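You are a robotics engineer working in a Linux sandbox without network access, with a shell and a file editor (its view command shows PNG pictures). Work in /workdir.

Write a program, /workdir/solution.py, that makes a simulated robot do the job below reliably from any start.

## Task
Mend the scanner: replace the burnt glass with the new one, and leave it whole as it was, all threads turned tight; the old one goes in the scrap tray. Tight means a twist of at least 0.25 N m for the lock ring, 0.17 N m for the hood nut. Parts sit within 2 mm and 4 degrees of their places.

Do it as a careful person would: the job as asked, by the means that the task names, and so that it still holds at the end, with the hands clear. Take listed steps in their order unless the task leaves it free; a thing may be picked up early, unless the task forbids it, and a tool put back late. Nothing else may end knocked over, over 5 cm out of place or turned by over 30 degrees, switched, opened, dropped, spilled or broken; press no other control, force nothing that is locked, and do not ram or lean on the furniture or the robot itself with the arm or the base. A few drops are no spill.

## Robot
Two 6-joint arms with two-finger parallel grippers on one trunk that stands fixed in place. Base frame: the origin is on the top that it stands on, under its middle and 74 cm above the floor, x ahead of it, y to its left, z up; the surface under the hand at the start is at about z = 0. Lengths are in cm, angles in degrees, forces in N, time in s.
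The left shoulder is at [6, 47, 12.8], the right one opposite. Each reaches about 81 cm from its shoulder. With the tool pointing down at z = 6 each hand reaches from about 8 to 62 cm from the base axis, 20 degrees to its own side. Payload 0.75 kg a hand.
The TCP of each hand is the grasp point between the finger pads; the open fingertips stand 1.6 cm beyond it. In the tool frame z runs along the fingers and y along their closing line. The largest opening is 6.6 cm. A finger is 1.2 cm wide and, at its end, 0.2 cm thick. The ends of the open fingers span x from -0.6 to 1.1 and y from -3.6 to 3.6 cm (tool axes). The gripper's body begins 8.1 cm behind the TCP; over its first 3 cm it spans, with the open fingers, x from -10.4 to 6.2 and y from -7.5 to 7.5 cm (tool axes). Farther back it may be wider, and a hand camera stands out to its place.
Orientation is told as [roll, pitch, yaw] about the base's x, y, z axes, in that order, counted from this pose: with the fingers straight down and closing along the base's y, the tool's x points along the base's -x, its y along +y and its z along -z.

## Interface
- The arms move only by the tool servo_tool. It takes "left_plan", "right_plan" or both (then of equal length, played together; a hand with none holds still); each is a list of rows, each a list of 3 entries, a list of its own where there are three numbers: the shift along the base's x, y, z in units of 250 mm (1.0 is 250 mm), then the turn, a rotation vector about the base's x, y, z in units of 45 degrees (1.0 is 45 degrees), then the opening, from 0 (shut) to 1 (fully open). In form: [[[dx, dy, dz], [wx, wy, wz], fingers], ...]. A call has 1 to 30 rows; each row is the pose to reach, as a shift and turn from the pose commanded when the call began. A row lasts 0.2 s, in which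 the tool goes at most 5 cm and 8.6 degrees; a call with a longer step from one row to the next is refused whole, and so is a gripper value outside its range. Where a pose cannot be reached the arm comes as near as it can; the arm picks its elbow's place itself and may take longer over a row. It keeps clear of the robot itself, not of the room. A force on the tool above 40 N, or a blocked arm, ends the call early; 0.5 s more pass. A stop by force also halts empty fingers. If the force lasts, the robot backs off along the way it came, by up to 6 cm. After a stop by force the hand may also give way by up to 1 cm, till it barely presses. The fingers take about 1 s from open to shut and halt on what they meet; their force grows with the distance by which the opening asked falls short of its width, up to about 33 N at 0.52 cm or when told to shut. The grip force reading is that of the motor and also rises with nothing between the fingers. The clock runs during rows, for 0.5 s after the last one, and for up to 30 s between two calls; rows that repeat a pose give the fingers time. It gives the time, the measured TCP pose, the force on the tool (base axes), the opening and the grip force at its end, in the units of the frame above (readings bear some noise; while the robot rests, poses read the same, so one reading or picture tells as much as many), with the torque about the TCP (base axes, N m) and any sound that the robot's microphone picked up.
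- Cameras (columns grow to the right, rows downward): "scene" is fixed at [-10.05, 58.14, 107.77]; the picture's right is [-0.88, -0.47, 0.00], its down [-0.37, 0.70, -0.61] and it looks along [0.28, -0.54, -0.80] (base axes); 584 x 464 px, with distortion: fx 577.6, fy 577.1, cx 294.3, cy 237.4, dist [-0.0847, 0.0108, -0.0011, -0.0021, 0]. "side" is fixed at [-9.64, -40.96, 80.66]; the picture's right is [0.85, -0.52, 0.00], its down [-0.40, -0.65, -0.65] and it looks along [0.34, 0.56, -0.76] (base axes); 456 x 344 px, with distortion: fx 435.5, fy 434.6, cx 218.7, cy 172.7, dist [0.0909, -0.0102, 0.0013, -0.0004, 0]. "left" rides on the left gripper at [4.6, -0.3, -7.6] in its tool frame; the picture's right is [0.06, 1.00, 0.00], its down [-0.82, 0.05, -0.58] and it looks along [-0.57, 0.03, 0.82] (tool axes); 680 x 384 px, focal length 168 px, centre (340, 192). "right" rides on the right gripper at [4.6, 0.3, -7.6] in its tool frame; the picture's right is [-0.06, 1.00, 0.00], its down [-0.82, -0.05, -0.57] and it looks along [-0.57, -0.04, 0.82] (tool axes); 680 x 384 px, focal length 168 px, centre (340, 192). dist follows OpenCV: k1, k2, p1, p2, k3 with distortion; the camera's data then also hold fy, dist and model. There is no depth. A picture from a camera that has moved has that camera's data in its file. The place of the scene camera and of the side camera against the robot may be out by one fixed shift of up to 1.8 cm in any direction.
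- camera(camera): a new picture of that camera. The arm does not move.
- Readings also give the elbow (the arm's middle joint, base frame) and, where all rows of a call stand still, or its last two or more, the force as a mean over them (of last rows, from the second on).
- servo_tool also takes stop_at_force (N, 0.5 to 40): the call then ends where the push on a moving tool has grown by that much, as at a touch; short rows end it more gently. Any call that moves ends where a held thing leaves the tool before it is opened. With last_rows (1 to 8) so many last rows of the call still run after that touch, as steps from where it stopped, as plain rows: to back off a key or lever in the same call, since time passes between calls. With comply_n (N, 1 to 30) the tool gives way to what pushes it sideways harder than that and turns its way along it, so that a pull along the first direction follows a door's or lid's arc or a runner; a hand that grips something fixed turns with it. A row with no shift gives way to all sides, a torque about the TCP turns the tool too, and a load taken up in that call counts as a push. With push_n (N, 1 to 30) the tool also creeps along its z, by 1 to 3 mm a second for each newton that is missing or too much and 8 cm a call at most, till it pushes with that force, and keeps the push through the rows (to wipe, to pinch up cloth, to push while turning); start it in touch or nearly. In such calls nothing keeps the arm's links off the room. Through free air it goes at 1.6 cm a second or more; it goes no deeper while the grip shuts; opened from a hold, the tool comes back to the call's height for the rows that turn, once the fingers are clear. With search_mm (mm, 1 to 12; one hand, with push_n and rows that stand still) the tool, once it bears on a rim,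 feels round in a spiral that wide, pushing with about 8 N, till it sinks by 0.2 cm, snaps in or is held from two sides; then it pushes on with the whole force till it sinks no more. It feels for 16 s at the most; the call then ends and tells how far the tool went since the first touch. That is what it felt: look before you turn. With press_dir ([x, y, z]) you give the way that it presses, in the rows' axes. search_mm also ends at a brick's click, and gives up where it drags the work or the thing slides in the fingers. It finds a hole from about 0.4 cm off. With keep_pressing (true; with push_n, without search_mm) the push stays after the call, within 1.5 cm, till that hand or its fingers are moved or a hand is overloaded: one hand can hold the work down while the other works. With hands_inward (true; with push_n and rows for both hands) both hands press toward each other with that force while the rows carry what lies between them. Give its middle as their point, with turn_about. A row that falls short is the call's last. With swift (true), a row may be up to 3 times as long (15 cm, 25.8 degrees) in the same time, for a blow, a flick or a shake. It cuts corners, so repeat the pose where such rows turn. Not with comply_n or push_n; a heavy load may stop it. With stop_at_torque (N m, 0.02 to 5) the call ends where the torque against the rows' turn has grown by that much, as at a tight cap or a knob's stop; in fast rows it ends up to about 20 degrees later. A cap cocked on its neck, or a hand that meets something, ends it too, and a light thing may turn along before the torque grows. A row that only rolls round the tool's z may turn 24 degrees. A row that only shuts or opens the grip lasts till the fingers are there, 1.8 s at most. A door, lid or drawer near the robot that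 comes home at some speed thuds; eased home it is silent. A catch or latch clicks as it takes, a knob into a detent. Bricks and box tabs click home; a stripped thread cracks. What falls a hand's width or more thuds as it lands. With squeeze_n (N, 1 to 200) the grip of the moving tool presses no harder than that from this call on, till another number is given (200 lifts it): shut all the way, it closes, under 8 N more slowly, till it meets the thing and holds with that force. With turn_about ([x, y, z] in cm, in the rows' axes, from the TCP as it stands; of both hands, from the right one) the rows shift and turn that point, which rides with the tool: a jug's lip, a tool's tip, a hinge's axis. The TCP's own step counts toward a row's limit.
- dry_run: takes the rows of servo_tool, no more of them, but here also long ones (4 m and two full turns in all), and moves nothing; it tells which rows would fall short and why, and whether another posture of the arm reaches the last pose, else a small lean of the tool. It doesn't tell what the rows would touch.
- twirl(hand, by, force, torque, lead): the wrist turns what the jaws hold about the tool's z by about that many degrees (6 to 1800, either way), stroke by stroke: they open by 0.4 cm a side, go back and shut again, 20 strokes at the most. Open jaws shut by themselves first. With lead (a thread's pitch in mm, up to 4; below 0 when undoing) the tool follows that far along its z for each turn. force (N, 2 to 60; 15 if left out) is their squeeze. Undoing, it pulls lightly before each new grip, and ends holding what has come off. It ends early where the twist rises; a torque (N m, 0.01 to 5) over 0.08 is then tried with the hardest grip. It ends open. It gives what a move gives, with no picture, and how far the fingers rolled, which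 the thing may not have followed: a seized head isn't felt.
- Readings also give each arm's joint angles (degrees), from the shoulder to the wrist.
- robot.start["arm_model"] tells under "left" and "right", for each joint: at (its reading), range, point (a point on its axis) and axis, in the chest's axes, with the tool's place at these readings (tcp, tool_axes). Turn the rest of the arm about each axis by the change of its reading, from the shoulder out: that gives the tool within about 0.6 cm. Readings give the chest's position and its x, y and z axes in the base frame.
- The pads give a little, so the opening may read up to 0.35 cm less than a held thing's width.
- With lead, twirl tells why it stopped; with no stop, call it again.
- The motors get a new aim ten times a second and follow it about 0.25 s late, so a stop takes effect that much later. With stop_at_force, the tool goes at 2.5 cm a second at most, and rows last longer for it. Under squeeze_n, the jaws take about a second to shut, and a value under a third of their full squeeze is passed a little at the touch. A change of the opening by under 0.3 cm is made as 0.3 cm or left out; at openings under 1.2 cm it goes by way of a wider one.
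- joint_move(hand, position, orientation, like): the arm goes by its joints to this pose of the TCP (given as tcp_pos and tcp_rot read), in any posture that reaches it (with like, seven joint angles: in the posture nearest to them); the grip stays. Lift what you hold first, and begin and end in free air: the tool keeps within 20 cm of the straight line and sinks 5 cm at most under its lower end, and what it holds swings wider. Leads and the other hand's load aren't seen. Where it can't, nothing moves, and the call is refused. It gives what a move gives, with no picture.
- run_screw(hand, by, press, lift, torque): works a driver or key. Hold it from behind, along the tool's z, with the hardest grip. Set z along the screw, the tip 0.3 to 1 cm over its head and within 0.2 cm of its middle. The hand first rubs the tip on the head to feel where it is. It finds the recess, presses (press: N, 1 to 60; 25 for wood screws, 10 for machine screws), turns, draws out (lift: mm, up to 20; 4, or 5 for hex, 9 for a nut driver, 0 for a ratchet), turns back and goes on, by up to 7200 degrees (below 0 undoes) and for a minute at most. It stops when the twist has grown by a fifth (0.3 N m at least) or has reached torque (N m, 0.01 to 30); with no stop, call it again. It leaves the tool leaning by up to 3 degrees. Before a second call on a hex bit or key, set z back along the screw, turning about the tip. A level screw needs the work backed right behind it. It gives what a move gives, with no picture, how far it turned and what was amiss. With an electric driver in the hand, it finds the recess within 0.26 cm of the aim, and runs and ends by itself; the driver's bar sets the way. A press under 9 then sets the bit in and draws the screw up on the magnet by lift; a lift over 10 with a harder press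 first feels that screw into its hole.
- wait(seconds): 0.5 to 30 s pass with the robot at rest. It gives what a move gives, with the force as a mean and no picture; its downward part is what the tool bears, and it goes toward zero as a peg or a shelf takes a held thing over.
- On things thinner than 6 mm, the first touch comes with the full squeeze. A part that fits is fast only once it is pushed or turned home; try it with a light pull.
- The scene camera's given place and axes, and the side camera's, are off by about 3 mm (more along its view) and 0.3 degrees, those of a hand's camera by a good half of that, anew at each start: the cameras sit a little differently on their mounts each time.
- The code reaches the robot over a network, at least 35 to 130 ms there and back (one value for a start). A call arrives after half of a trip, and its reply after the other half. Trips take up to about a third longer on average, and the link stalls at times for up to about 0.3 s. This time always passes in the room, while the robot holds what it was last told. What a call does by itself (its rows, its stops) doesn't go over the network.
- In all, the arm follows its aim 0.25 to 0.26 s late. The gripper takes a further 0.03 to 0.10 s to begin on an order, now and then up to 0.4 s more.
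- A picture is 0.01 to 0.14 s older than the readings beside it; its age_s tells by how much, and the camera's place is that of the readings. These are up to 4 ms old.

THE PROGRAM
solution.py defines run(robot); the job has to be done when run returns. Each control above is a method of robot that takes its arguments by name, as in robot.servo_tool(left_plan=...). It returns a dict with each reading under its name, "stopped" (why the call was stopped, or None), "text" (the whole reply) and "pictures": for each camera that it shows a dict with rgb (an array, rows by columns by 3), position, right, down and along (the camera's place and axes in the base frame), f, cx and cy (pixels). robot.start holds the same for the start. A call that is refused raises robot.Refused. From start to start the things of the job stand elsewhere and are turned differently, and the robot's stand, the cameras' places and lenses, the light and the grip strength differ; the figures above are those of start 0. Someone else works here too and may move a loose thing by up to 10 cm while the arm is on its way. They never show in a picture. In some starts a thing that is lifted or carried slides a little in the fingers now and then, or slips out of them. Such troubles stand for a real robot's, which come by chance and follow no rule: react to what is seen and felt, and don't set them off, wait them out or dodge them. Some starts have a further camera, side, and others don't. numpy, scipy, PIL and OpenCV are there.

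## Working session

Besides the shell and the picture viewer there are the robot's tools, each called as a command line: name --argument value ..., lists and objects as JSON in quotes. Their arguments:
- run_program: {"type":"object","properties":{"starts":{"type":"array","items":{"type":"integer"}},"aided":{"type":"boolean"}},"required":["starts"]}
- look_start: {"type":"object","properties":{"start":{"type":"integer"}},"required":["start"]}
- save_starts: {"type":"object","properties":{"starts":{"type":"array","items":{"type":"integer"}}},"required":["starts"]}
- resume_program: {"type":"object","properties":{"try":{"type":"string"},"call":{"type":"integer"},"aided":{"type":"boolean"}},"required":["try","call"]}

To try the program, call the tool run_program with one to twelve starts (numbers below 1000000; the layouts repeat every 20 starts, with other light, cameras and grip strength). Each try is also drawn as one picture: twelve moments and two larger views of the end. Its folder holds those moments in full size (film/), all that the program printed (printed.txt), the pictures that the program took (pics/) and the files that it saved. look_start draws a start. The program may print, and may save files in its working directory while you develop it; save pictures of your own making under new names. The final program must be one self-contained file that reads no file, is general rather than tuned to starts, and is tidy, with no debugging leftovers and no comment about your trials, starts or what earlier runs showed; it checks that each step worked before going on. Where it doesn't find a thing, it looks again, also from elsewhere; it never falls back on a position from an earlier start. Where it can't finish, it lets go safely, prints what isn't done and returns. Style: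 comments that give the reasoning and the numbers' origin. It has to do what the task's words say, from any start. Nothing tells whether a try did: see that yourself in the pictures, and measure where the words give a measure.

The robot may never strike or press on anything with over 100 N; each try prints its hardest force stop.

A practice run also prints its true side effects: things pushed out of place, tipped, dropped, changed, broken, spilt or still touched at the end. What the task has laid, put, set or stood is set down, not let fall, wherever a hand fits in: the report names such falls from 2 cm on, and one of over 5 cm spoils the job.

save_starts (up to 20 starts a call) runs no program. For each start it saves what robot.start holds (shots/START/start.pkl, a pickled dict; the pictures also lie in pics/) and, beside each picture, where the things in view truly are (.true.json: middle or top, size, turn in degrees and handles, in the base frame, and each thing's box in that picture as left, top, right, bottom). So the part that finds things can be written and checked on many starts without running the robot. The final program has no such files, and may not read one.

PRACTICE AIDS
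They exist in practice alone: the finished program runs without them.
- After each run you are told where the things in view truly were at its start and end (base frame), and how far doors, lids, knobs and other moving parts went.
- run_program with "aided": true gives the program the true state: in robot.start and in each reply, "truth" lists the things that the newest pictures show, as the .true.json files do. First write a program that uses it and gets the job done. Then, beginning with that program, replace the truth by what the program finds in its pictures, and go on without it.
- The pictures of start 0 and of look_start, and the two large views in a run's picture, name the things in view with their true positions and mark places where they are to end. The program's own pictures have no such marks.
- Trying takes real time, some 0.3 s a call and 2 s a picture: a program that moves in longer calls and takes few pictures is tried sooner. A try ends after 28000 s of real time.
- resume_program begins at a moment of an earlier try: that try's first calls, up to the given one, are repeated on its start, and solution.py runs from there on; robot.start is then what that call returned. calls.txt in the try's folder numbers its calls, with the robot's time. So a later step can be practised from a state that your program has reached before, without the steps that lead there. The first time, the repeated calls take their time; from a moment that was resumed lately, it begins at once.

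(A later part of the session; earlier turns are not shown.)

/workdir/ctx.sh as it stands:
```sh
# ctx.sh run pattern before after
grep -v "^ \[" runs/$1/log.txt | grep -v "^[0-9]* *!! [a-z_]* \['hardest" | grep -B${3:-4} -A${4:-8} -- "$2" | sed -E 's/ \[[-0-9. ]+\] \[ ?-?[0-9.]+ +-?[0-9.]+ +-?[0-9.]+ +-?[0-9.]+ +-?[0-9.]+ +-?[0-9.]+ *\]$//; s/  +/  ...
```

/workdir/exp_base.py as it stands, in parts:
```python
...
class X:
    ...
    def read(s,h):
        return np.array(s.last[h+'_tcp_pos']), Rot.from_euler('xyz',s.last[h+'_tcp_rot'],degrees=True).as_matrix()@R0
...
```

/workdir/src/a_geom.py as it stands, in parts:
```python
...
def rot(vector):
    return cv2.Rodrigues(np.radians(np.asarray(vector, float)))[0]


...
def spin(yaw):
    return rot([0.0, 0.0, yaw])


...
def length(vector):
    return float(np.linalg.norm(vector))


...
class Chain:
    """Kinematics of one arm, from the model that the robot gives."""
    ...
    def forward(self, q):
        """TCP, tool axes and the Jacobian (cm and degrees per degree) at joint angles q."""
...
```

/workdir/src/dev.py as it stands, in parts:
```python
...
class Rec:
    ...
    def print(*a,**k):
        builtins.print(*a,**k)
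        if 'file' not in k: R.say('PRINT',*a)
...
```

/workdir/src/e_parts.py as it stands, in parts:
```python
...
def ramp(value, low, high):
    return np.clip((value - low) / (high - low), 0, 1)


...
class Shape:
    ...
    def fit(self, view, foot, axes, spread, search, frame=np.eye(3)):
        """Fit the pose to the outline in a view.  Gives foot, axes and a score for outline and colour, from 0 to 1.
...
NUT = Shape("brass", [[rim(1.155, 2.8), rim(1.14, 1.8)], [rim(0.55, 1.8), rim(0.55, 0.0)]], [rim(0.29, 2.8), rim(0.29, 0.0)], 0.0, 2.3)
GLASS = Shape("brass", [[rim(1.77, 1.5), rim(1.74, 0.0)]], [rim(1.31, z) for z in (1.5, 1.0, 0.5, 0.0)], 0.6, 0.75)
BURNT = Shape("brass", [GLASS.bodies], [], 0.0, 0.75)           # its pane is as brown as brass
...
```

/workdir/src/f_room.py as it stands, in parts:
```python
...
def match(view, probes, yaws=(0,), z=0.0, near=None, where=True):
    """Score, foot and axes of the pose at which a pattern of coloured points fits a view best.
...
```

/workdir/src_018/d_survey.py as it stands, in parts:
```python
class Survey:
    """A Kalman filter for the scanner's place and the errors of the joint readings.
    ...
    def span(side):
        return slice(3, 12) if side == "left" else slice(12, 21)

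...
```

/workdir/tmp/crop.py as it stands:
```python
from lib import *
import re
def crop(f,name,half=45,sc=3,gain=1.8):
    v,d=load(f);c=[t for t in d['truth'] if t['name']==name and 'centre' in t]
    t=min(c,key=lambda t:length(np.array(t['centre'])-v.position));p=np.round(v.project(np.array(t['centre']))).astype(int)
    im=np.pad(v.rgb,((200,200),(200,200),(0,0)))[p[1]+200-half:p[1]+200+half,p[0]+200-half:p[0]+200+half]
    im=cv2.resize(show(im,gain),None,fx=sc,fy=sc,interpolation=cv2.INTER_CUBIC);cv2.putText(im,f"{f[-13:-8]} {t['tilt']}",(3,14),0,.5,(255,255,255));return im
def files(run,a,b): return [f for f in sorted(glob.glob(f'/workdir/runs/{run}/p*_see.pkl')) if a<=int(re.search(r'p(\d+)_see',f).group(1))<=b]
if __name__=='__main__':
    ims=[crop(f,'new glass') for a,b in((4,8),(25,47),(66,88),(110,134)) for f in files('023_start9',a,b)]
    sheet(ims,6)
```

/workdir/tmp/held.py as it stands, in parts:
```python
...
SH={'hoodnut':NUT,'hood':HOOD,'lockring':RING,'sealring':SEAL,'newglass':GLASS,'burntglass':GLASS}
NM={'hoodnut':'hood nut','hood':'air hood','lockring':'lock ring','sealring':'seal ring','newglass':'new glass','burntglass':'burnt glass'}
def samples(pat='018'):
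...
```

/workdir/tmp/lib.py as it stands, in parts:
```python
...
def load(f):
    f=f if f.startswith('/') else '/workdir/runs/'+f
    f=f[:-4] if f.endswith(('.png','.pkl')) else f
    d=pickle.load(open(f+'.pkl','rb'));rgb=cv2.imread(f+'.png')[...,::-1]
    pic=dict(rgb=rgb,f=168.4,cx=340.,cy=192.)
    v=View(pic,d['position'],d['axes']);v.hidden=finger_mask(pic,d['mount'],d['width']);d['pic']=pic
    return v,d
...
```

```bash
cd /workdir/tmp; cat > st0.py <<'EOF'
from lib import *
import os
for k in sorted(map(int,os.listdir('../shots'))):
    s=pickle.load(open(f'../shots/{k}/start.pkl','rb'))
    if k==33 or k%4==0: print(k,*[(s[h+'_tcp_pos'],s[h+'_tcp_rot'],s[h+'_joint angles']) for h in('left','right')][:1+(k==33)])
EOF
python3 st0.py; cd ..; for r in 13 15; do ./ctx.sh 025_start$r "PRINT the hood is not" 8 14 200; echo; done
```

```text
0 ([32.95, 12.83, 27.36], [1.0, 0.8, -0.4], [51.7, 18.2, 0.0, 56.6, 0.1, 106.5, 51.3])
4 ([26.95, 10.69, 30.76], [1.1, 0.6, -0.4], [60.1, 16.9, 0.0, 51.7, 0.0, 112.7, 59.6])
8 ([32.91, 12.75, 27.29], [1.0, 0.9, -0.3], [51.8, 18.2, 0.0, 56.6, 0.1, 106.5, 51.5])
12 ([30.1, 41.87, 31.7], [0.3, 1.0, 0.1], [12.1, -18.3, 0.0, 91.8, -0.1, 107.5, 12.1])
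16 ([40.18, 44.75, 27.46], [0.2, 1.1, 0.0], [3.8, -1.8, 0.0, 83.2, -0.1, 99.8, 3.7])
33 ([32.81, 26.04, 27.46], [0.7, 0.9, -0.2], [38.0, -2.3, 0.0, 83.8, 0.0, 99.6, 37.8]) ([28.78, -2.67, 26.14], [-1.9, 1.1, 0.5], [62.8, 45.8, 0.0, 10.5, 0.1, 125.9, 62.3])
36 ([33.37, 46.07, 34.56], [0.1, 1.0, 0.1], [2.0, -11.4, 0.0, 79.6, -0.1, 112.9, 2.1])
40 ([31.96, 15.16, 27.4], [0.9, 0.8, -0.2], [50.8, 12.4, 0.0, 65.1, 0.1, 103.8, 50.5])
44 ([32.75, 13.38, 27.33], [1.0, 0.8, -0.3], [51.5, 16.8, 0.0, 58.8, 0.1, 105.7, 51.2])
48 ([27.3, 9.35, 27.3], [1.1, 0.7, -0.4], [60.5, 17.5, 0.0, 57.8, 0.1, 106.1, 60.1])
52 ([32.44, 38.31, 32.77], [0.4, 1.0, 0.0], [18.2, -11.8, 0.0, 83.6, -0.1, 109.3, 18.1])
398 turn -12 False roll 83.41 tw 0.73 l [24.69 4.78 9.71] [-0.4 -0.6 19.3] F [ 2.2 -2.9 0.2] T 0.74 w 5.27
399 grip 6.6 l [24.7 4.75 9.66] [-0.6 -0.8 20.7] F [ 0.6 -2.2 0.3] T -0.05 w 6.6
400 ===== 10 put on the hood t=641.9 real=569
402 pick l hood t=641.9 real=569
404 travel l [12.31 15.17 11.79] [ 0. -0.1 -43.8] F [ 0. -0.8 1.7] T 0.04 w 6.0
405 see 0 l [12.31 15.17 11.79] [ 0. -0.1 -43.8] F [ 0. -0.8 1.7] T 0.04 w 6.0
405 behold [11.93 15.18 -0. ] 0.3 0.0 rel [-12.47 10.43 -0. ] TRUE [11.9 15.5 3.2] tilt 0 yaw -89.0
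407 see 0 l [12.2 14.98 8.87] [ -0.2 -0.2 -45.2] F [-0.1 -1. 1. ] T 0.04 w 6.0
407 PRINT the hood is not where it was; trying again
409 TRUTH [('new glass', [24.5, 5.0, 8.0], 0), ('seal ring', [24.6, 5.1, 8.8], 0), ('air hood', [8.1, 19.9, 3.2], 0), ('lock ring', [24.5, 5.0, 8.3], 0), ('hood nut', [25.3, 21.6, 1.4], 0), ('hood nut
409 recover l t=648.8 real=578
410 recover r t=652.5 real=579
412 travel l [11.11 19.91 18.08] [ 0.3 -0.3 -79. ] F [-0.5 -2.8 0.9] T 0.07 w 6.6
413 see 0 l [11.11 19.91 18.08] [ 0.3 -0.3 -79. ] F [-0.5 -2.8 0.9] T 0.07 w 6.6
413 spot hood 1.77 [ 8.5 23.5 0. ] 0 TRUE [ 8.1 19.9 3.2] tilt 0 yaw -89.0
416 examine l hood t=655.0 real=582
421 travel l [13.5 26.52 8.59] [ 1.1 0. -150.2] F [-0.2 -2.8 -0.4] T 0.04 w 6.6
422 see 0 l [13.5 26.52 8.59] [ 1.1 0. -150.2] F [-0.2 -2.8 -0.4] T 0.04 w 6.6
424 travel l [ 8.59 29.47 8.38] [ -0.2 -0. -89.9] F [ 1.7 -2.9 -0.5] T -0.03 w 6.6
425 see 0 l [ 8.59 29.47 8.38] [ -0.2 -0. -89.9] F [ 1.7 -2.9 -0.5] T -0.03 w 6.6
427 travel l [ 3.44 26.67 7.97] [ 1. 0.9 -30. ] F [ 0.6 1.7 -1.1] T -0.05 w 6.6
428 see 0 l [ 3.44 26.67 7.97] [ 1. 0.9 -30. ] F [ 0.6 1.7 -1.1] T -0.05 w 6.6
428 identify 0.84 5.9

379 turn -4 False roll 111.96 tw 0.56 l [24.76 -0.06 10.02] [-0.2 1. 45.6] F [ 0.7 -3.4 1.3] T 0.56 w 5.23
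380 grip 6.6 l [24.76 -0.07 10.03] [-0.2 1. 45.9] F [-0.3 -0.5 1. ] T -0.08 w 6.59
381 ===== 10 put on the hood t=641.9 real=574
381 pick l hood t=641.9 real=574
382 travel l [37.73 10.76 11.96] [ 0.3 -1.5 -45.3] F [ 0.3 -0.3 1.3] T 0.06 w 6.01
383 see 0 l [37.73 10.76 11.96] [ 0.3 -1.5 -45.3] F [ 0.3 -0.3 1.3] T 0.06 w 6.01
383 behold [37.57 10.68 0. ] 0.1 -0.2 rel [12.71 10.92 0. ] TRUE [37.1 11.1 3.2] tilt 0 yaw -89.0
385 see 0 l [37.83 10.38 8.73] [ -0.1 0.3 -45.4] F [-1.5 1.2 0.5] T 0.05 w 6.01
385 PRINT the hood is not where it was; trying again
387 TRUTH [('new glass', [24.5, 0.0, 8.0], 0), ('seal ring', [24.5, 0.1, 8.8], 0), ('air hood', [35.4, 17.3, 3.2], 0), ('lock ring', [24.5, 0.0, 8.3], 0), ('hood nut', [24.3, 16.1, 1.4], 0), ('hood nu
387 recover l t=650.2 real=584
388 recover r t=654.0 real=585
389 travel l [32.95 16.12 18.42] [ -0.1 -0.5 -48.5] F [ 2.4 -2.5 0.8] T 0.04 w 6.59
390 see 0 l [32.95 16.12 18.42] [ -0.1 -0.5 -48.5] F [ 2.4 -2.5 0.8] T 0.04 w 6.59
390 spot hood 1.79 [35.25 20.5 0. ] 0 TRUE [35.4 17.3 3.2] tilt 0 yaw -90.0
390 examine l hood t=655.8 real=587
391 travel l [35.4 26.41 8.58] [ 0.4 -0.3 -90.2] F [ 3.2 -1.9 -0.7] T 0.09 w 6.59
392 see 0 l [35.4 26.41 8.58] [ 0.4 -0.3 -90.2] F [ 3.2 -1.9 -0.7] T 0.09 w 6.59
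393 travel l [29.87 23.58 8.45] [ 0.3 0.2 -29.8] F [ 1.7 -0.6 -0.2] T -0.07 w 6.59
394 see 0 l [29.87 23.58 8.45] [ 0.3 0.2 -29.8] F [ 1.7 -0.6 -0.2] T -0.07 w 6.59
395 travel l [29.9 17.6 7.93] [ 1.2 0.1 29.7] F [-1.7 2.5 0.8] T -0.05 w 6.59
396 see 0 l [29.9 17.6 7.93] [ 1.2 0.1 29.7] F [-1.7 2.5 0.8] T -0.05 w 6.59
396 identify 0.89 5.9
```

```bash
cd /workdir/tmp; cat > st0.py <<'EOF'
from lib import *
import os
E=[]
for k in sorted(map(int,os.listdir('../shots'))):
    s=pickle.load(open(f'../shots/{k}/start.pkl','rb'))
    for h in('left','right'): E.append([k,*s[h+'_tcp_pos'],*s[h+'_tcp_rot'],*np.array(s[h+'_joint angles'])[[0,1,3,5,6]],s[h+'_gripper_width']])
E=np.array(E);print(E.min(0));print(E.max(0));print(E[np.argsort(E[:,9])[:5]])
EOF
python3 st0.py; cd ..; for r in 3 8 13; do ./ctx.sh 025_start$r "PRINT stopped" 4 30 170 | grep -v "see [0-9] [lr]\|travel\|recover r\|!!" | awk '/PRINT/{c=0} c++<9'; echo; done
```

```text
[  0.    26.9  -47.06  26.14  -1.9    0.5   -0.4   -0.1  -19.1   10.5   99.    -0.3    6.59]
[ 52.    40.18  46.07  35.69   1.2    1.2    0.6   62.8   45.8   96.5  125.9   62.3    6.61]
[[ 33.    28.78  -2.67  26.14  -1.9    1.1    0.5   62.8   45.8   10.5  125.9   62.3    6.6 ]
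 [  3.    28.61  -3.01  27.29  -0.8    0.5    0.6   62.8   42.4   14.6  123.9   62.2    6.6 ]
 [ 43.    28.59  -3.16  27.24  -1.1    0.6    0.6   62.7   40.9   17.6  122.7   62.1    6.59]
 [ 42.    28.54  -3.5   27.27  -1.1    0.6    0.4   62.6   38.1   23.1  120.2   62.1    6.59]
 [ 39.    28.5   -3.76  27.25  -1.1    0.7    0.6   62.5   36.3   26.4  118.6   61.9    6.61]]
423 see 4 tip [ 0.23 -0.02 7.59] hold [1.81 0.19] mid [24.81 10.04 13.36] rel [ 0.01 -0.06 13.36] TRUE [24.5 10. 13.3] tilt 0 yaw -90.0
430 lower False [24.83 10.14 8.1 ] rel [0.03 0.03 8.1 ] [ 0.1 -0.6 0. ]
431 see 4 tip [ 0.23 -0.02 7.55] hold [1.91 0.22] mid [24.83 10.12 11.32] rel [ 0.02 0.01 11.32] TRUE [24.5 10.1 11.3] tilt 0 yaw -90.0
432 PRINT stopped in row 2 (left hand): the held thing left the tool; trying again
434 TRUTH [('new glass', [24.5, 10.0, 8.0], 0), ('seal ring', [24.5, 10.0, 8.8], 0), ('air hood', [24.5, 10.0, 9.4], 0), ('lock ring', [24.5, 10.0, 8.3], 0), ('hood nut',
434 recover l t=717.1 real=634
436 grip 1.5 l [25.13 9.73 15.32] [ 0.3 1.8 -45.5] F [ 0.1 -1. 0.2] T -0.03 w 1.52
439 spot hood 1.8 [23. 11.25 6.7 ] 0 TRUE [24.5 10. 9.4] tilt 0 yaw -90.0
439 examine l hood t=726.1 real=639
445 identify 0.88 6.5
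445 examined [24.91 10.02 9.4 ] [-0. 0. 1.] 0.0 -0.7 TRUE [24.5 10. 9.4] tilt 0 yaw -90.0
445 pick l hood t=737.8 real=654
496 PRINT stopped in row 7 (left hand): the held thing left the tool; trying again
498 TRUTH [('new glass', [24.5, 10.0, 8.0], 0), ('air hood', [24.5, 10.0, 9.4], 0), ('lock ring', [24.5, 10.0, 8.3], 0), ('hood nut', [24.8, 26.1, 1.4], 0), ('hood nut', 
498 recover l t=798.4 real=711
500 grip 1.5 l [11.67 17.24 5.8 ] [ -0.2 0. -50.6] F [ 0.7 -0.4 0.1] T -0.02 w 1.52
503 spot hood nut 1.39 [13. 17. 0.] 0 TRUE [12.1 16.6 1.2] tilt 90 yaw 111.0
504 examine l hood nut t=807.6 real=716
512 identify 0.69 1.7
512 examined [12.51 16.53 1.17] [ 0.93 0.36 -0.01] 90.6 20.9 TRUE [12.1 16.6 1.2] tilt 90 yaw 111.0
512 pick l hood nut t=818.4 real=727

457 grip 0.0 l [17.84 24.21 6.88] [ -0.1 0.1 -134.2] F [ 0. -0.3 0.1] T -0.01 w 4.0
459 see 0 tip [0.26 0.05 9.18] hold [0.42 0.03] mid [17.99 24.45 3.18] rel [-1.03 24.36 3.18] TRUE [18.6 24.4 3.2] tilt 0 yaw 180.0
459 insert l t=738.7 real=663
463 PRINT stopped in row 1 (left hand): the held thing left the tool; trying again
465 TRUTH [('new glass', [19.5, 0.1, 8.0], 0), ('seal ring', [19.5, 0.1, 8.8], 0), ('air hood', [18.6, 24.4, 3.2], 0), ('lock ring', [19.5, 0.0, 8.3], 0), ('hood nut', [1
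465 recover l t=740.0 real=668
467 grip 1.5 l [17.68 24.22 9.37] [ 0.3 -0.3 -134.4] F [ 0.5 -0.3 -0.1] T 0.02 w 1.51
474 spot hood 1.77 [15.75 26.25 0. ] 0 TRUE [18.6 24.4 3.2] tilt 0 yaw 180.0
477 examine l hood t=751.6 real=675
489 identify 0.85 5.9
489 examined [18.11 24.32 3.2 ] [-0. 0. 1.] 0.0 91.0 TRUE [18.6 24.4 3.2] tilt 0 yaw 180.0
489 pick l hood t=764.2 real=691
612 PRINT stopped in row 6 (left hand): the held thing left the tool; trying again
614 TRUTH [('new glass', [19.5, 0.1, 8.0], 0), ('seal ring', [19.5, 0.1, 8.8], 0), ('air hood', [19.4, 0.1, 9.4], 0), ('lock ring', [19.5, 0.0, 8.3], 0), ('hood nut', [14
614 recover l t=986.6 real=922
616 grip 1.5 l [13.87 17.67 5.45] [ 0.1 -0.5 -75.1] F [ 0.3 -0.4 0.8] T -0.02 w 1.51
619 spot hood nut 1.79 [14. 17.5 0. ] 0 TRUE [14.3 17.7 1.4] tilt 0 yaw -151.0
621 examine l hood nut t=995.2 real=926
631 identify 0.86 1.8
631 examined [13.86 17.68 1.4 ] [-0. -0. 1.] 0.0 0.7 TRUE [14.3 17.7 1.4] tilt 0 yaw -151.0
631 pick l hood nut t=1007.0 real=937

439 grip 0.0 l [ 8.41 19.44 6.84] [ -0.2 -0.4 -44.9] F [ 0. -2.7 0.2] T -0.01 w 4.0
441 see 0 tip [0.38 0.03 6.81] hold [ 0.26 -0.26] mid [ 8.21 19.74 5.69] rel [-16.22 14.96 5.69] TRUE [ 8.1 20. 5.7] tilt 0 yaw -89.0
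441 insert l t=686.2 real=609
444 PRINT stopped in row 7 (left hand): the held thing left the tool; trying again
446 TRUTH [('new glass', [24.5, 5.0, 8.0], 0), ('seal ring', [24.6, 5.1, 8.8], 0), ('air hood', [12.8, 12.1, 3.2], 0), ('lock ring', [24.5, 5.0, 8.3], 0), ('hood nut', [2
446 recover l t=688.7 real=615
448 grip 1.5 l [13.33 10.85 8.91] [ 0.1 0.5 -45.6] F [0.5 1.2 1.6] T -0.01 w 1.5
452 spot hood 1.59 [12. 14.25 0. ] 0 TRUE [12.8 12.1 3.2] tilt 0 yaw -90.0
454 examine l hood t=697.9 real=620
464 identify 0.55 4.6
464 examined [12.81 11.68 3.2 ] [-0. 0. 1.] 0.0 -0.7 TRUE [12.8 12.1 3.2] tilt 0 yaw -90.0
466 pick l hood t=708.2 real=633
```

```bash
cd /workdir/tmp; cat > ins.py <<'EOF'
import sys,re,glob,numpy as np
for f in sorted(glob.glob(f'/workdir/runs/{sys.argv[1]}_*/log.txt')):
    L=open(f).read().split('\n');out=[];cur=None
    for l in L:
        m=re.match(r'\d+ +===== \d+ (.*) t=',l)
        if m: step=m.group(1);cur=None
        if re.match(r'\d+ +insert',l): cur=[step.split()[-2][0]+step.split()[-1][0]+':'];out.append(cur)
        m=re.match(r'\d+ +lower (True|False) \[(.*?)\] rel',l)
        if m and cur is not None and m.group(1)=='True': cur.append(m.group(2).split()[2])
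        if re.match(r'\d+ +(park|start_thread|behold)',l): cur=None
    tw=[float(re.search(r'tw (\S+)',a).group(1)) for a,b in zip(L,L[1:]) if ' turn ' in a and re.search(r'grip [1-9]',b) and float(re.search(r'tw (\S+)',a).group(1))>.3]
    print(f.split('/')[-2],' | '.join(' '.join(c) for c in out),'tw',tw,'weak',sum('weak' in l for l in L),'settle',sum('settle off' in l for l in L),[l.split()[-1] for l in L if 'DONE' in l or 'STOPPED' in l])
EOF
python3 ins.py 025
```

```text
025_start10 ng: 7.39 | sr: | lr: 7.39 | th: 6.26 | hn: 7.2 | hn: 7.27 tw [0.52, 0.34, 0.34] weak 0 settle 4 ['real=954']
025_start13 ng: 7.38 | sr: | lr: 7.87 7.42 | th: | th: 6.27 | hn: 7.3 | hn: 7.32 tw [0.73, 0.44, 0.35] weak 0 settle 5 ['real=974']
025_start15 ng: 7.36 | sr: | lr: 7.44 | th: | hn: 7.29 | hn: 7.3 tw [0.56, 0.34, 0.35] weak 0 settle 3 ['real=944']
025_start16 ng: 7.38 | sr: | lr: 7.39 | th: | hn: 7.22 | hn: 7.36 tw [0.48, 0.36, 0.36] weak 0 settle 4 ['real=963']
025_start23 ng: | sr: | lr: 7.36 | th: | hn: 7.39 | hn: 7.33 tw [0.54, 0.37, 0.39] weak 0 settle 6 ['real=956']
025_start28 ng: 7.41 | sr: | lr: 7.44 | th: 6.27 | hn: 7.22 | hn: 7.12 tw [0.47, 0.37, 0.35] weak 0 settle 9 ['real=988']
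025_start3 ng: 7.36 | sr: | lr: 7.4 | th: | th: | hn: | hn: 7.31 | hn: 7.33 tw [0.69, 0.34, 0.37] weak 7 settle 2 ['real=1073']
025_start30 ng: 7.39 | sr: | lr: 7.44 | th: | hn: 7.26 | hn: 7.33 tw [0.9, 0.34, 0.38] weak 0 settle 7 ['real=977']
025_start33  tw [] weak 0 settle 0 []
025_start5 ng: 7.37 | sr: | lr: 7.42 | th: 6.24 | hn: 7.21 | hn: 7.28 tw [0.51, 0.34, 0.35] weak 0 settle 7 ['real=929']
025_start6 ng: 7.46 | sr: | lr: 7.39 | th: | hn: 7.22 | hn: 7.34 tw [0.45, 0.35, 0.37] weak 0 settle 5 ['real=1001']
025_start8 ng: 7.43 | sr: | lr: 7.83 7.43 | th: | th: 6.31 | hn: 7.26 | hn: 7.27 tw [0.52, 0.47, 0.37] weak 0 settle 7 ['real=1076']
```

```bash
cd /workdir; for r in 3 8 10 13 5 6 15 16 23 28 30; do python3 - <<EOF
import re
L=open('runs/025_start$r/log.txt').read().split('\n');o=[];on=False
for l in L:
    if re.match(r'\d+ +tighten',l): on=True;o.append('\n   '+l.split()[2]+' '+l.split()[3])
    if '=====' in l: on=False
    m=re.match(r'\d+ +turn (\S+) (\S+) roll (\S+) tw (\S+)',l)
    if m and on: o.append(f"{m.group(1)}{'*' if m.group(2)=='True' else ''}:{float(m.group(3)):.0f}:{m.group(4)}")
print($r,*o)
EOF
done | cut -c1-250; ./ctx.sh 025_start3 "weak" 1 1 170 | head -40
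```

```text
3 
   l lock -290:-130:0.08 -290:-130:0.12 -290:-130:0.07 -290*:114:-0.37 -12:105:0.69 
   l hood -290:-130:0.07 -290:-130:0.05 -290:-132:0.07 -290:-129:0.06 -290:-131:0.08 -290:-130:0.03 -290*:-7:-0.18 -12:-18:0.34 
   l hood -290:-135:0.08 -290:-130:0.07 -290:-131:0.07 -290:-130:0.07 -290:-129:0.09 -290:-131:0.04 -290*:-110:-0.17 -12:-120:0.37
8 
   l lock -290:-130:0.05 -290:-130:0.07 -290:-130:0.05 -290*:139:-0.26 -12:129:0.44 -4:126:0.52 
   r hood -290:-130:0.05 -290:-129:0.08 -290:-130:0.04 -290:-130:0.04 -290:-130:0.08 -290:-130:0.06 -290:-130:0.1 -290*:137:-0.23 -12:128:0.47 
   l hood -290:-131:0.08 -290:-130:0.06 -290:-129:0.03 -290:-130:0.09 -290:-130:0.02 -290:-129:0.06 -290*:-88:-0.13 -12:-98:0.27 -4:-102:0.31 -4:-106:0.37
10 
   l lock -290:-131:0.07 -290:-129:0.08 -290:-129:0.09 -290*:141:-0.2 -12:131:0.4 -4:127:0.52 
   l hood -290:-130:0.07 -290:-130:0.08 -290:-130:0.07 -290:-130:0.09 -290:-130:0.06 -290:-130:0.09 -290*:-0:-0.23 -12:-10:0.25 -4:-14:0.24 -4:-18:0.34 
   l hood -290:-131:0.05 -290:-131:0.1 -290:-130:0.06 -290:-131:0.06 -290:-131:0.05 -290:-131:0.07 -290*:-88:-0.19 -12:-98:0.28 -4:-102:0.3 -4:-106:0.23 -4:-110:0.34
13 
   l lock -290:-129:0.07 -290:-129:0.04 -290:-131:0.09 -290*:91:-0.78 -12:83:0.73 
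   r hood -290:-130:0.05 -290:-130:0.05 -290:-130:0.09 -290:-130:0.11 -290:-130:0.05 -290:-129:0.03 -290:-131:0.09 -290*:137:-0.24 -12:127:0.44 
   l hood -290:-131:0.05 -290:-130:0.07 -290:-130:0.06 -290:-130:0.1 -290:-131:0.1 -290:-131:0.03 -290*:-98:-0.19 -12:-108:0.33 -4:-113:0.24 -4:-116:0.26 -4:-120:0.35
5 
   l lock -290:-130:0.1 -290:-130:0.09 -290*:-130:0.02 -12:-140:0.33 -4:-144:0.44 -4:-148:0.51 
   r hood -290:-129:0.03 -290:-130:0.04 -290:-130:0.04 -290:-130:0.04 -290:-130:0.04 -290:-130:0.08 -290:-129:0.12 -290*:137:-0.16 -12:127:0.34 
   l hood -290:-130:0.05 -290:-130:0.04 -290:-131:0.06 -290:-130:0.07 -290:-130:0.06 -290:-130:0.04 -290*:-77:-0.15 -12:-87:0.3 -4:-92:0.22 -4:-95:0.33 -4:-99:0.35
6 
   l lock -290:-130:0.07 -290:-130:0.12 -290:-130:0.1 -290*:128:-0.19 -12:118:0.36 -4:114:0.45 
   l hood -290:-129:0.07 -290:-130:0.1 -290:-130:0.04 -290:-130:0.07 -290:-130:0.03 -290:-130:0.09 -290*:-9:-0.19 -12:-19:0.33 -4:-23:0.35 
   l hood -290:-132:0.06 -290:-130:0.08 -290:-131:0.03 -290:-130:0.04 -290:-130:0.05 -290:-130:0.05 -290*:-107:-0.16 -12:-118:0.3 -4:-122:0.37
15 
   l lock -290:-130:0.06 -290:-130:0.07 -290:-130:0.07 -290*:130:-0.2 -12:120:0.37 -4:116:0.44 -4:112:0.56 
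   r hood -290:-130:0.07 -290:-130:0.04 -290:-130:0.07 -290:-129:0.06 -290:-130:0.04 -290:-129:0.08 -290:-129:0.08 -290*:145:-0.18 -12:135:0.31 -4:131:0.34 
   l hood -290:-130:0.1 -290:-130:0.07 -290:-129:0.05 -290:-130:0.07 -290:-130:0.05 -290:-130:0.07 -290*:-95:-0.19 -12:-104:0.35
16 
   l lock -290:-130:0.05 -290:-130:0.09 -290:-130:0.08 -290*:128:-0.25 -12:118:0.48 
   l hood -290:-130:0.06 -290:-130:0.01 -290:-130:0.06 -290:-130:0.07 -290:-130:0.08 -290:-131:0.06 -290*:0:-0.21 -12:-10:0.36 
   l hood -290:-131:0.08 -290:-130:0.06 -290:-130:0.09 -290:-130:0.04 -290:-130:0.02 -290:-130:0.06 -290*:-92:-0.2 -12:-103:0.36
23 
   l lock -290:-131:0.1 -290:-130:0.08 -290:-130:0.11 -290*:126:-0.19 -12:116:0.35 -4:112:0.42 -4:108:0.54 
   l hood -290:-130:0.04 -290:-130:0.08 -290:-130:0.09 -290:-130:0.06 -290:-130:0.04 -290:-130:0.05 -290*:-12:-0.19 -12:-23:0.27 -4:-27:0.3 -4:-31:0.37 
   l hood -290:-130:0.1 -290:-131:0.05 -290:-129:0.06 -290:-131:0.1 -290:-130:0.09 -290:-130:0.08 -290*:-104:-0.14 -12:-114:0.3 -4:-119:0.32 -4:-122:0.29 -4:-127:0.39
28 
   l lock -290:-130:0.1 -290:-130:0.04 -290:-130:0.07 -290*:141:-0.25 -12:131:0.38 -4:127:0.47 
   r hood -290:-130:0.08 -290:-130:0.08 -290:-130:0.08 -290:-130:0.06 -290:-130:0.07 -290:-130:0.06 -290:-130:0.08 -290*:137:-0.21 -12:127:0.37 
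   l hood -290:-130:0.07 -290:-130:0.05 -290:-130:0.08 -290:-130:0.05 -290:-129:0.05 -290:-131:0.03 -290*:-91:-0.21 -12:-101:0.35
30 
   l lock -290:-131:0.11 -290:-130:0.11 -290:-130:0.11 -290*:134:-0.6 -12:126:0.9 
   l hood -290:-130:0.03 -290:-130:0.07 -290:-130:0.09 -290:-131:0.01 -290:-130:0.05 -290:-131:0.08 -290*:9:-0.14 -12:-2:0.33 -4:-6:0.31 -4:-9:0.34 
   l hood -290:-131:0.1 -290:-130:0.06 -290:-131:0.07 -290:-130:0.08 -290:-130:0.13 -290:-129:0.04 -290*:-86:-0.11 -12:-96:0.27 -4:-101:0.38
516 see 0 l [12.95 16.43 7.85] [ 2.5 0.9 -158.9] F [ 0.9 -2.8 -0.7] T 0.06 w 3.76
516 weak fit 0.59
516 behold [10.86 15.97 1.15] 90.9 20.7 rel [-14.07 5.77 1.15] TRUE [12.1 16.6 1.2] tilt 90 yaw 111.0
518 see 0 l [12.72 16.66 4.46] [ 0.2 0.1 -159.2] F [ 0. -0.8 0.9] T 0.04 w 3.76
518 weak fit 0.54
518 behold [10.85 15.99 1.09] 90.7 20.2 rel [-14.07 5.79 1.09] TRUE [12.1 16.6 1.2] tilt 90 yaw 111.0
520 grip 0.0 l [12.69 16.72 2.06] [ 0. 0.1 -159.9] F [-0.3 -0.1 0. ] T 0.0 w 2.24
522 weak fit 0.46
522 weak fit 0.56
522 see 0 tip [-2.2 0.09 1.42] hold [57.1 -0.8] mid [11.94 16.62 3. ] rel [-12.99 6.43 3. ] TRUE [12.1 16.8 3.4] tilt 90 yaw 110.0
--
523 travel l [ 8.87 18.68 4.81] [ 1.2 -3.4 -44.9] F [ 1.5 -0.6 -0.8] T 0.0 w 2.24
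524 weak fit 0.55
524 weak fit 0.59
524 see 0 tip [-2.32 0.08 1.57] hold [57.2 -0.63] mid [ 9.65 18.03 3.38] rel [-15.3 7.82 3.38] TRUE [ 8.7 18.4 3.9] tilt 93 yaw -132.0
--
576 grip 0.0 l [10.46 17.36 3.38] [ 0.3 0.4 -75.1] F [ 0.2 0.6 -0.9] T 0.0 w 2.24
578 weak fit 0.59
578 see 0 tip [-0.08 -0.01 3.28] hold [ 0.01 -0.02] mid [10.56 17.42 3.89] rel [-14.38 7.22 3.89] TRUE [10.2 17.3 3.8] tilt 1 yaw -3.0
```

```bash
cd /workdir/tmp; cat > br.py <<'EOF'
from idn import *
import held
SH2={'hood nut':NUT,'new glass':GLASS,'burnt glass':BURNT}
X=[]
for f in sorted(glob.glob('/workdir/runs/025*/p*.pkl'))+sorted(glob.glob('/workdir/runs/024*/p*.pkl')):
    d=pickle.load(open(f,'rb'));ch=Chain.__new__(Chain);ch.__dict__=d['chain'];tcp,A,_=ch.forward(d['q']+d['state'][Survey.span(d['hand'])][:6])
    for t in d['truth']:
        if t['name'] in SH2 and length((np.array(t['centre'])-tcp)[:2])<2.5 and tcp[2]-t['centre'][2]<9 and (t['centre'][2]<2 or d['held'] and d['held'][0]==t['name']) and (t['tilt']<3 or abs(t['tilt']-90)<3):
            X.append((f,t,d['held']))
X=X[::2]
V={f:load(f)[0] for f,*_ in X}
old=S.paint
def mk(lo,hi,s0,s1):
    def p(rgb,colour):
        if colour!='brass': return old(rgb,colour)
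        h,s,v=np.moveaxis(cv2.cvtColor(np.ascontiguousarray(rgb,np.float32),cv2.COLOR_RGB2HSV),-1,0)
        return ramp(h,*lo)*ramp(h,*hi)*ramp(s*v/(v+8),s0,s1)
    return p
for name,p in(('old',old),('a',mk((19,31),(85,72),.28,.45)),('b',mk((19,31),(95,80),.28,.45)),('c',mk((19,31),(85,72),.22,.38))):
    S.paint=p;R={}
    for f,t,h in X:
        v=V[f];v.colours={};sh=SH2[t['name']];ax=np.eye(3) if t['tilt']<3 else spin(t['yaw']-90)@rot([0,90,0])
        F,T,s=sh.fit(v,np.array(t['centre'])-sh.height/2*ax[:,2],ax,[1,1,.2,.5,.5,3],20)
        R.setdefault((t['name'][:5],'held' if h else 'table',t['tilt']>3),[]).append(s)
    print(name,*[f"{k[0]} {k[1]}{' side'*k[2]} {len(v)} {np.percentile(v,[0,50])} |" for k,v in sorted(R.items())])
EOF
python3 br.py
```

```text
old burnt held 18 [0.76 0.84] | burnt table 18 [0.77 0.84] | hood  held 68 [0.59 0.85] | hood  held side 3 [0.58 0.69] | hood  table 36 [0.69 0.79] | hood  table side 4 [0.53 0.74] | new g held 22 [0.83 0.89] | new g table 11 [0.83 0.88] |
a burnt held 18 [0.76 0.84] | burnt table 18 [0.77 0.84] | hood  held 68 [0.71 0.87] | hood  held side 3 [0.58 0.68] | hood  table 36 [0.7 0.8] | hood  table side 4 [0.73 0.78] | new g held 22 [0.83 0.89] | new g table 11 [0.83 0.88] |
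b burnt held 18 [0.76 0.84] | burnt table 18 [0.77 0.84] | hood  held 68 [0.72 0.87] | hood  held side 3 [0.59 0.67] | hood  table 36 [0.71 0.8 ] | hood  table side 4 [0.74 0.79] | new g held 22 [0.83 0.89] | new g table 11 [0.82 0.88] |
c burnt held 18 [0.75 0.86] | burnt table 18 [0.79 0.86] | hood  held 68 [0.72 0.87] | hood  held side 3 [0.66 0.69] | hood  table 36 [0.73 0.8 ] | hood  table side 4 [0.76 0.8 ] | new g held 22 [0.78 0.88] | new g table 11 [0.76 0.87] |
```

```bash
cd /workdir; ls; wc -l src/*.py; cat build.sh; cat tmp/ed.py
```

```text
ba0.py
build.sh
ctx.sh
e1.py
exp_base.py
fing.py
kin.py
lg.sh
mont.py
pics
runs
shots
solution.py
src
src_018
start0
t1.py
t2.py
t3.py
t4.py
t5.py
tmp
v0.py
   133 src/a_geom.py
   152 src/b_view.py
   222 src/c_arm.py
   109 src/d_survey.py
   121 src/dev.py
     1 src/e0.py
     1 src/e1.py
    59 src/e2.py
    35 src/e3.py
    66 src/e4.py
    86 src/e5.py
    14 src/e6.py
    35 src/e7.py
    38 src/e8.py
   215 src/e_parts.py
   221 src/f_room.py
   583 src/g_hand.py
   210 src/h_job.py
  2301 total
cd /workdir; cat src/[a-z]_*.py src/dev.py src/$1 > solution.py; python3 -c "import solution"
def sub(f,old,new,cnt=1):
    f='/workdir/src/'+f;s=open(f).read();assert s.count(old)>=1,(f,old);open(f,'w').write(s.replace(old,new,cnt))
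def cut(f,a,b,new):
    f='/workdir/src/'+f;s=open(f).read();i=s.index(a);j=s.index(b,i) if b else len(s);open(f,'w').write(s[:i]+new+s[j:])
```

```bash
cd /workdir; cat src/a_geom.py src/b_view.py
```

```text
from copy import copy
from itertools import product

import cv2
import numpy as np
from scipy.spatial import ConvexHull
from scipy.spatial.transform import Rotation

# Lengths are in cm and angles in degrees throughout.

# The scanner, in its own frame: origin on the table under the lens, y along the
# line of the two studs.  Sizes were measured in hand-camera pictures.
PLATE_X, PLATE_Y, PLATE_Z = 4.53, 8.77, 6.2  # half sizes and height of the black top
PLATE_THICK = 1.0
STUD_Y = 7.0

# The gripper, in the tool frame (from the robot's data sheet).
FULL_OPEN = 6.6
TIP = 1.6                                    # the fingertips stand this far beyond the TCP
DOWN = np.diag([-1.0, 1.0, -1.0])            # tool axes at roll = pitch = yaw = 0
UP = np.array([0.0, 0.0, 1.0])


class Trouble(Exception):
    """A step did not work out."""


def rot(vector):
    return cv2.Rodrigues(np.radians(np.asarray(vector, float)))[0]


def rotvec(matrix):
    return Rotation.from_matrix(matrix).as_rotvec(degrees=True)


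def spin(yaw):
    return rot([0.0, 0.0, yaw])


def facing(yaw, lean=0.0):
    """Axes of a tool that points down, leaning about its closing line (above 0: camera up)."""
    return spin(yaw) @ DOWN @ rot([0.0, lean, 0.0])


def lean_for(axis):
    """The lean at which an axis, given in the tool frame, points up."""
    return np.degrees(np.arctan2(axis[0], -axis[2]))


def aligning(axis, goal):
    """The least turn that takes one direction to another."""
    normal = np.cross(axis, goal)
    return rot(normal / (length(normal) + 1e-9) * np.degrees(np.arctan2(length(normal), axis @ goal)))


def wrap(angle, period=360.0):
    return (angle + period / 2) % period - period / 2


def tilt_of(axes):
    """The angle between a part's axis and the vertical."""
    return np.degrees(np.arccos(np.clip(axes[2, 2], -1, 1)))


def heading_of(vector):
    return np.degrees(np.arctan2(vector[1], vector[0]))


def yaw_of(axes):
    """Heading of a part or a tool whose y axis is about level."""
    return np.degrees(np.arctan2(-axes[0, 1], axes[1, 1]))


def length(vector):
    return float(np.linalg.norm(vector))


def circle(centre, radius, count=24):
    angle = np.arange(count) * 2 * np.pi / count
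    return np.asarray(centre, float) + radius * np.c_[np.cos(angle), np.sin(angle), 0 * angle]


def box(x, y, z):
    return np.array([[-x, -y, z], [x, -y, z], [x, y, z], [-x, y, z]], float)


class Chain:
    """Kinematics of one arm, from the model that the robot gives."""

    REAL = [0, 1, 3, 4, 5, 6]                # the third of the seven readings is no joint

    def __init__(self, model, chest, chest_axes):
        to_base = np.array(chest_axes).T
        self.at = np.array(model["at"])[self.REAL]
        self.limits = np.array(model["range"])[self.REAL]
        self.points = np.array(model["point"])[self.REAL] @ to_base.T + chest
        axes = np.array(model["axis"])[self.REAL] @ to_base.T
        self.axes = axes / np.linalg.norm(axes, axis=1)[:, None]
        self.tcp = to_base @ model["tcp"] + chest
        self.tool = Rotation.from_matrix(to_base @ np.array(model["tool_axes"]).T).as_matrix()
        self.shoulder = self.points[1]

    def forward(self, q):
        """TCP, tool axes and the Jacobian (cm and degrees per degree) at joint angles q."""
        turn, shift, axes, points = np.eye(3), np.zeros(3), [], []
        for axis, point, angle in zip(self.axes, self.points, q - self.at):
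            axes.append(turn @ axis)
            points.append(turn @ point + shift)
            step = rot(axis * angle)
            shift = shift + turn @ (point - step @ point)
            turn = turn @ step
        tcp, axes = turn @ self.tcp + shift, np.array(axes)
        jacobian = np.vstack([np.radians(np.cross(axes, tcp - np.array(points))).T, axes.T])
        return tcp, turn @ self.tool, jacobian

    def elbow(self, q):
        point = self.points[2]
        for k in (1, 0):
            point = self.points[k] + rot(self.axes[k] * (q[k] - self.at[k])) @ (point - self.points[k])
        return point

    def inverse(self, tcp, axes, q):
        """Joint angles near q for a pose, or None where the arm is too short."""
        q = np.array(q, float)
        for _ in range(40):
            now, now_axes, jacobian = self.forward(q)
            error = np.r_[tcp - now, rotvec(axes @ now_axes.T)]
            if np.abs(error).max() < 1e-3:
                return q
            step = np.linalg.lstsq(jacobian, error, rcond=None)[0]
            q += step * min(1.0, 25.0 / np.abs(step).max())
            q[2] = max(q[2], 3.0)            # never through the stretched elbow
        return None


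class View:
    """A picture and the pose of its camera (columns of `axes`: right, down, along)."""

    def __init__(self, picture, position=None, axes=None):
        self.rgb = picture["rgb"].astype(np.float32)
        self.position = np.array(picture["position"]) if position is None else position
        self.axes = np.array([picture[k] for k in ("right", "down", "along")]).T if axes is None else axes
        self.focal = np.array([picture["f"], picture.get("fy", picture["f"])])
        self.centre = np.array([picture["cx"], picture["cy"]]) - 0.5   # pixel middles are whole numbers
        self.dist = picture.get("dist")
        self.hidden = np.zeros(self.rgb.shape[:2], np.uint8)           # what the fingers and their load cover
        self.colours = {}

    def project(self, points):
        local = (points - self.position) @ self.axes
        xy = local[..., :2] / np.maximum(local[..., 2:], 1e-3)
        if self.dist is not None:
            k1, k2, p1, p2, k3 = self.dist
            x, y = np.moveaxis(np.clip(xy, -1.2, 1.2), -1, 0)         # the lens model holds in the picture only
            r2 = x * x + y * y
            gain = 1 + r2 * (k1 + r2 * (k2 + r2 * k3))
            xy = np.stack([x * gain + 2 * p1 * x * y + p2 * (r2 + 2 * x * x),
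                           y * gain + p1 * (r2 + 2 * y * y) + 2 * p2 * x * y], -1)
        return xy * self.focal + self.centre

    def outward(self, points, tangents):
        """Pixels of points on an outline, and the unit normals to the left of their tangents."""
        pixels = self.project(points)
        along = self.project(points + 0.01 * tangents) - pixels
        along /= np.linalg.norm(along, axis=-1, keepdims=True)
        return pixels, np.stack([along[..., 1], -along[..., 0]], -1)

    def cover(self, mask, points):
        """Mark the convex outline of some points in a mask."""
        pixels = np.clip(self.project(points), -4000, 4000)
        return cv2.fillConvexPoly(mask, cv2.convexHull(np.round(pixels).astype(np.int32)), 1)

    def paint(self, colour):
        if colour not in self.colours:
            self.colours[colour] = paint(self.rgb, colour)
        return self.colours[colour]


def sample(image, pixels, outside=None):
    """Image values at fractional pixels; the last axis of the result is the channel."""
    flat = pixels.reshape(-1, pixels.shape[-2], 2).astype(np.float32)
    border = cv2.BORDER_REPLICATE if outside is None else cv2.BORDER_CONSTANT
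    values = cv2.remap(image, flat, None, cv2.INTER_LINEAR, borderMode=border, borderValue=(outside or 0,) * 4)
    return values.reshape(*pixels.shape[:-1], -1)


STEP = 0.25                                   # profiles across an edge are read every quarter pixel


def profiles(image, pixels, normals, reach):
    """Offsets within reach, and the image one pixel inside and outside of each."""
    offsets = np.arange(-reach - 1, reach + 1 + STEP / 2, STEP)
    values = sample(image, pixels[:, None] + normals[:, None] * offsets[:, None])
    span = int(1 / STEP)
    return offsets[span:-span], values[:, :-2 * span], values[:, 2 * span:]


def dark_edge(view, pixels, normals, reach):
    """Offsets, the colour step at each, and how well it fits the border of something black."""
    offsets, inner, outer = profiles(view.rgb, pixels, normals, reach)
    step = np.linalg.norm(outer - inner, axis=2) * (outer.max(2) > inner.max(2))
    return offsets, step, np.minimum(step / (inner.max(2) + 25), 0.8)


def peaks(offsets, step, guess):
    """Middle and height of the step that lies within a pixel of each guess."""
    near = np.abs(offsets - guess[:, None]) <= 1.0
    top = (step * near).argmax(1)
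    height = step[np.arange(len(step)), top]
    weight = np.clip(step - 0.6 * height[:, None], 0, None) * (np.abs(offsets - offsets[top][:, None]) <= 1.5)
    return (weight * offsets).sum(1) / (weight.sum(1) + 1e-9), height


def straight_edge(view, pixels, normals, reach):
    """How far the two ends of a straight dark edge lie from the predicted pixels, or None."""
    offsets, step, fit = dark_edge(view, pixels, normals, reach + 2)
    place = np.linalg.norm(pixels - pixels[0], axis=1)
    mix = np.c_[1 - place / place[-1], place / place[-1]]
    # Try all lines in reach, so that glints and clutter at single points count for little.
    ends = np.arange(-reach, reach + 0.01, 0.5)
    lines = np.stack(np.meshgrid(ends, ends), -1).reshape(-1, 2)
    lines = lines[np.abs(lines[:, 0] - lines[:, 1]) <= 1 + 0.15 * place[-1]]
    index = np.round((lines @ mix.T - offsets[0]) / STEP).astype(int)
    score = fit[np.arange(len(fit)), index].mean(1) * (1 - 0.15 * (lines ** 2).mean(1) / reach ** 2)
    line = lines[score.argmax()]
    found, height = peaks(offsets, step, mix @ line)
    for _ in range(4):
        weight = np.minimum(height / 20, 1) ** 2 / (1 + ((found - mix @ line) / 0.35) ** 2)
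        line = np.linalg.solve(mix.T @ (mix * weight[:, None]) + 1e-3 * np.eye(2), mix.T @ (found * weight) + 1e-3 * line)
    if weight.mean() < 0.35 or score.max() < 0.12:
        return None
    return line, weight.sum()


# Outline of a finger in the tool frame, with y counted from its pad: the two corners
# of the tip, then a point farther back on the camera's side and on the far side.
FINGER = np.array([[0.883, 0.026, 1.642], [-0.119, 0.006, 1.590], [1.569, 1.871, -2.0], [-2.125, 0.560, -4.0]])


def finger_outline(side, width):
    return (FINGER + [0, width / 2, 0]) * [1, side, 1]


def camera_mount(picture, hand, width):
    """Place and axes of a hand camera in the tool frame.

    The camera sits up to 3 mm off its drawing, so its place is fitted to the outline
    of the fingers.  Its turn is off by 0.2 degrees only, and is left as drawn."""
    s = 1 if hand == "left" else -1
    axes = Rotation.from_matrix(np.array([[s * 0.0597, 0.9982, 0.0002], [-0.8166, s * 0.0488, -0.5751],
                                          [-0.5741, s * 0.0343, 0.8181]]).T).as_matrix()
    drawn = np.array([4.647, -s * 0.283, -7.594])
    view = View(picture, drawn.copy(), axes)
    edges = []
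    for side in (-1, 1):
        near, far, back, far_back = finger_outline(side, width)
        for a, b, first, last in ((near, far, 0.2, 0.8), (back, near, 0.4, 0.93), (far, far_back, 0.05, 0.8)):
            edges.append((a + np.linspace(first, last, 14)[:, None] * (b - a), side * (a - b)))
    for reach in (8, 4, 2):
        rows, wanted = list(np.eye(3) / 0.15), list((drawn - view.position) / 0.15)
        for points, tangent in edges:
            pixels, normals = view.outward(points, tangent)
            edge = straight_edge(view, pixels, normals, reach)
            for end, offset in zip((0, -1), edge[0] if edge else ()):
                moved = view.project(points[end] - 1e-3 * np.eye(3)) - pixels[end]
                rows.append(moved @ normals[end] / 1e-3 / 0.3)
                wanted.append(offset / 0.3)
        rows, wanted, weight = np.array(rows), np.array(wanted), np.ones(len(rows))
        for _ in range(5):
            shift = np.linalg.lstsq(rows * weight[:, None], wanted * weight, rcond=None)[0]
            weight[3:] = 1 / np.sqrt(1 + (rows @ shift - wanted)[3:] ** 2)
        view.position = view.position + shift
    return (view.position, axes) if weight[3:].sum() > 6 else None


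def finger_mask(picture, mount, width):
    """The part of a hand's picture that its fingers cover: all below their upper outlines."""
    view = View(picture, *mount)
    for side in (-1, 1):
        near, far, back, far_back = view.project(finger_outline(side, width))
        knuckle = near + 2.2 * (back - near)
        outline = [far + 4 * (far_back - far), far, near, knuckle, knuckle + [side * 60, -8],
                   knuckle + [side * 600, 20], knuckle + [side * 600, 900]]
        cv2.fillPoly(view.hidden, [np.round(outline).astype(np.int32)], 1)
    return view.hidden
```

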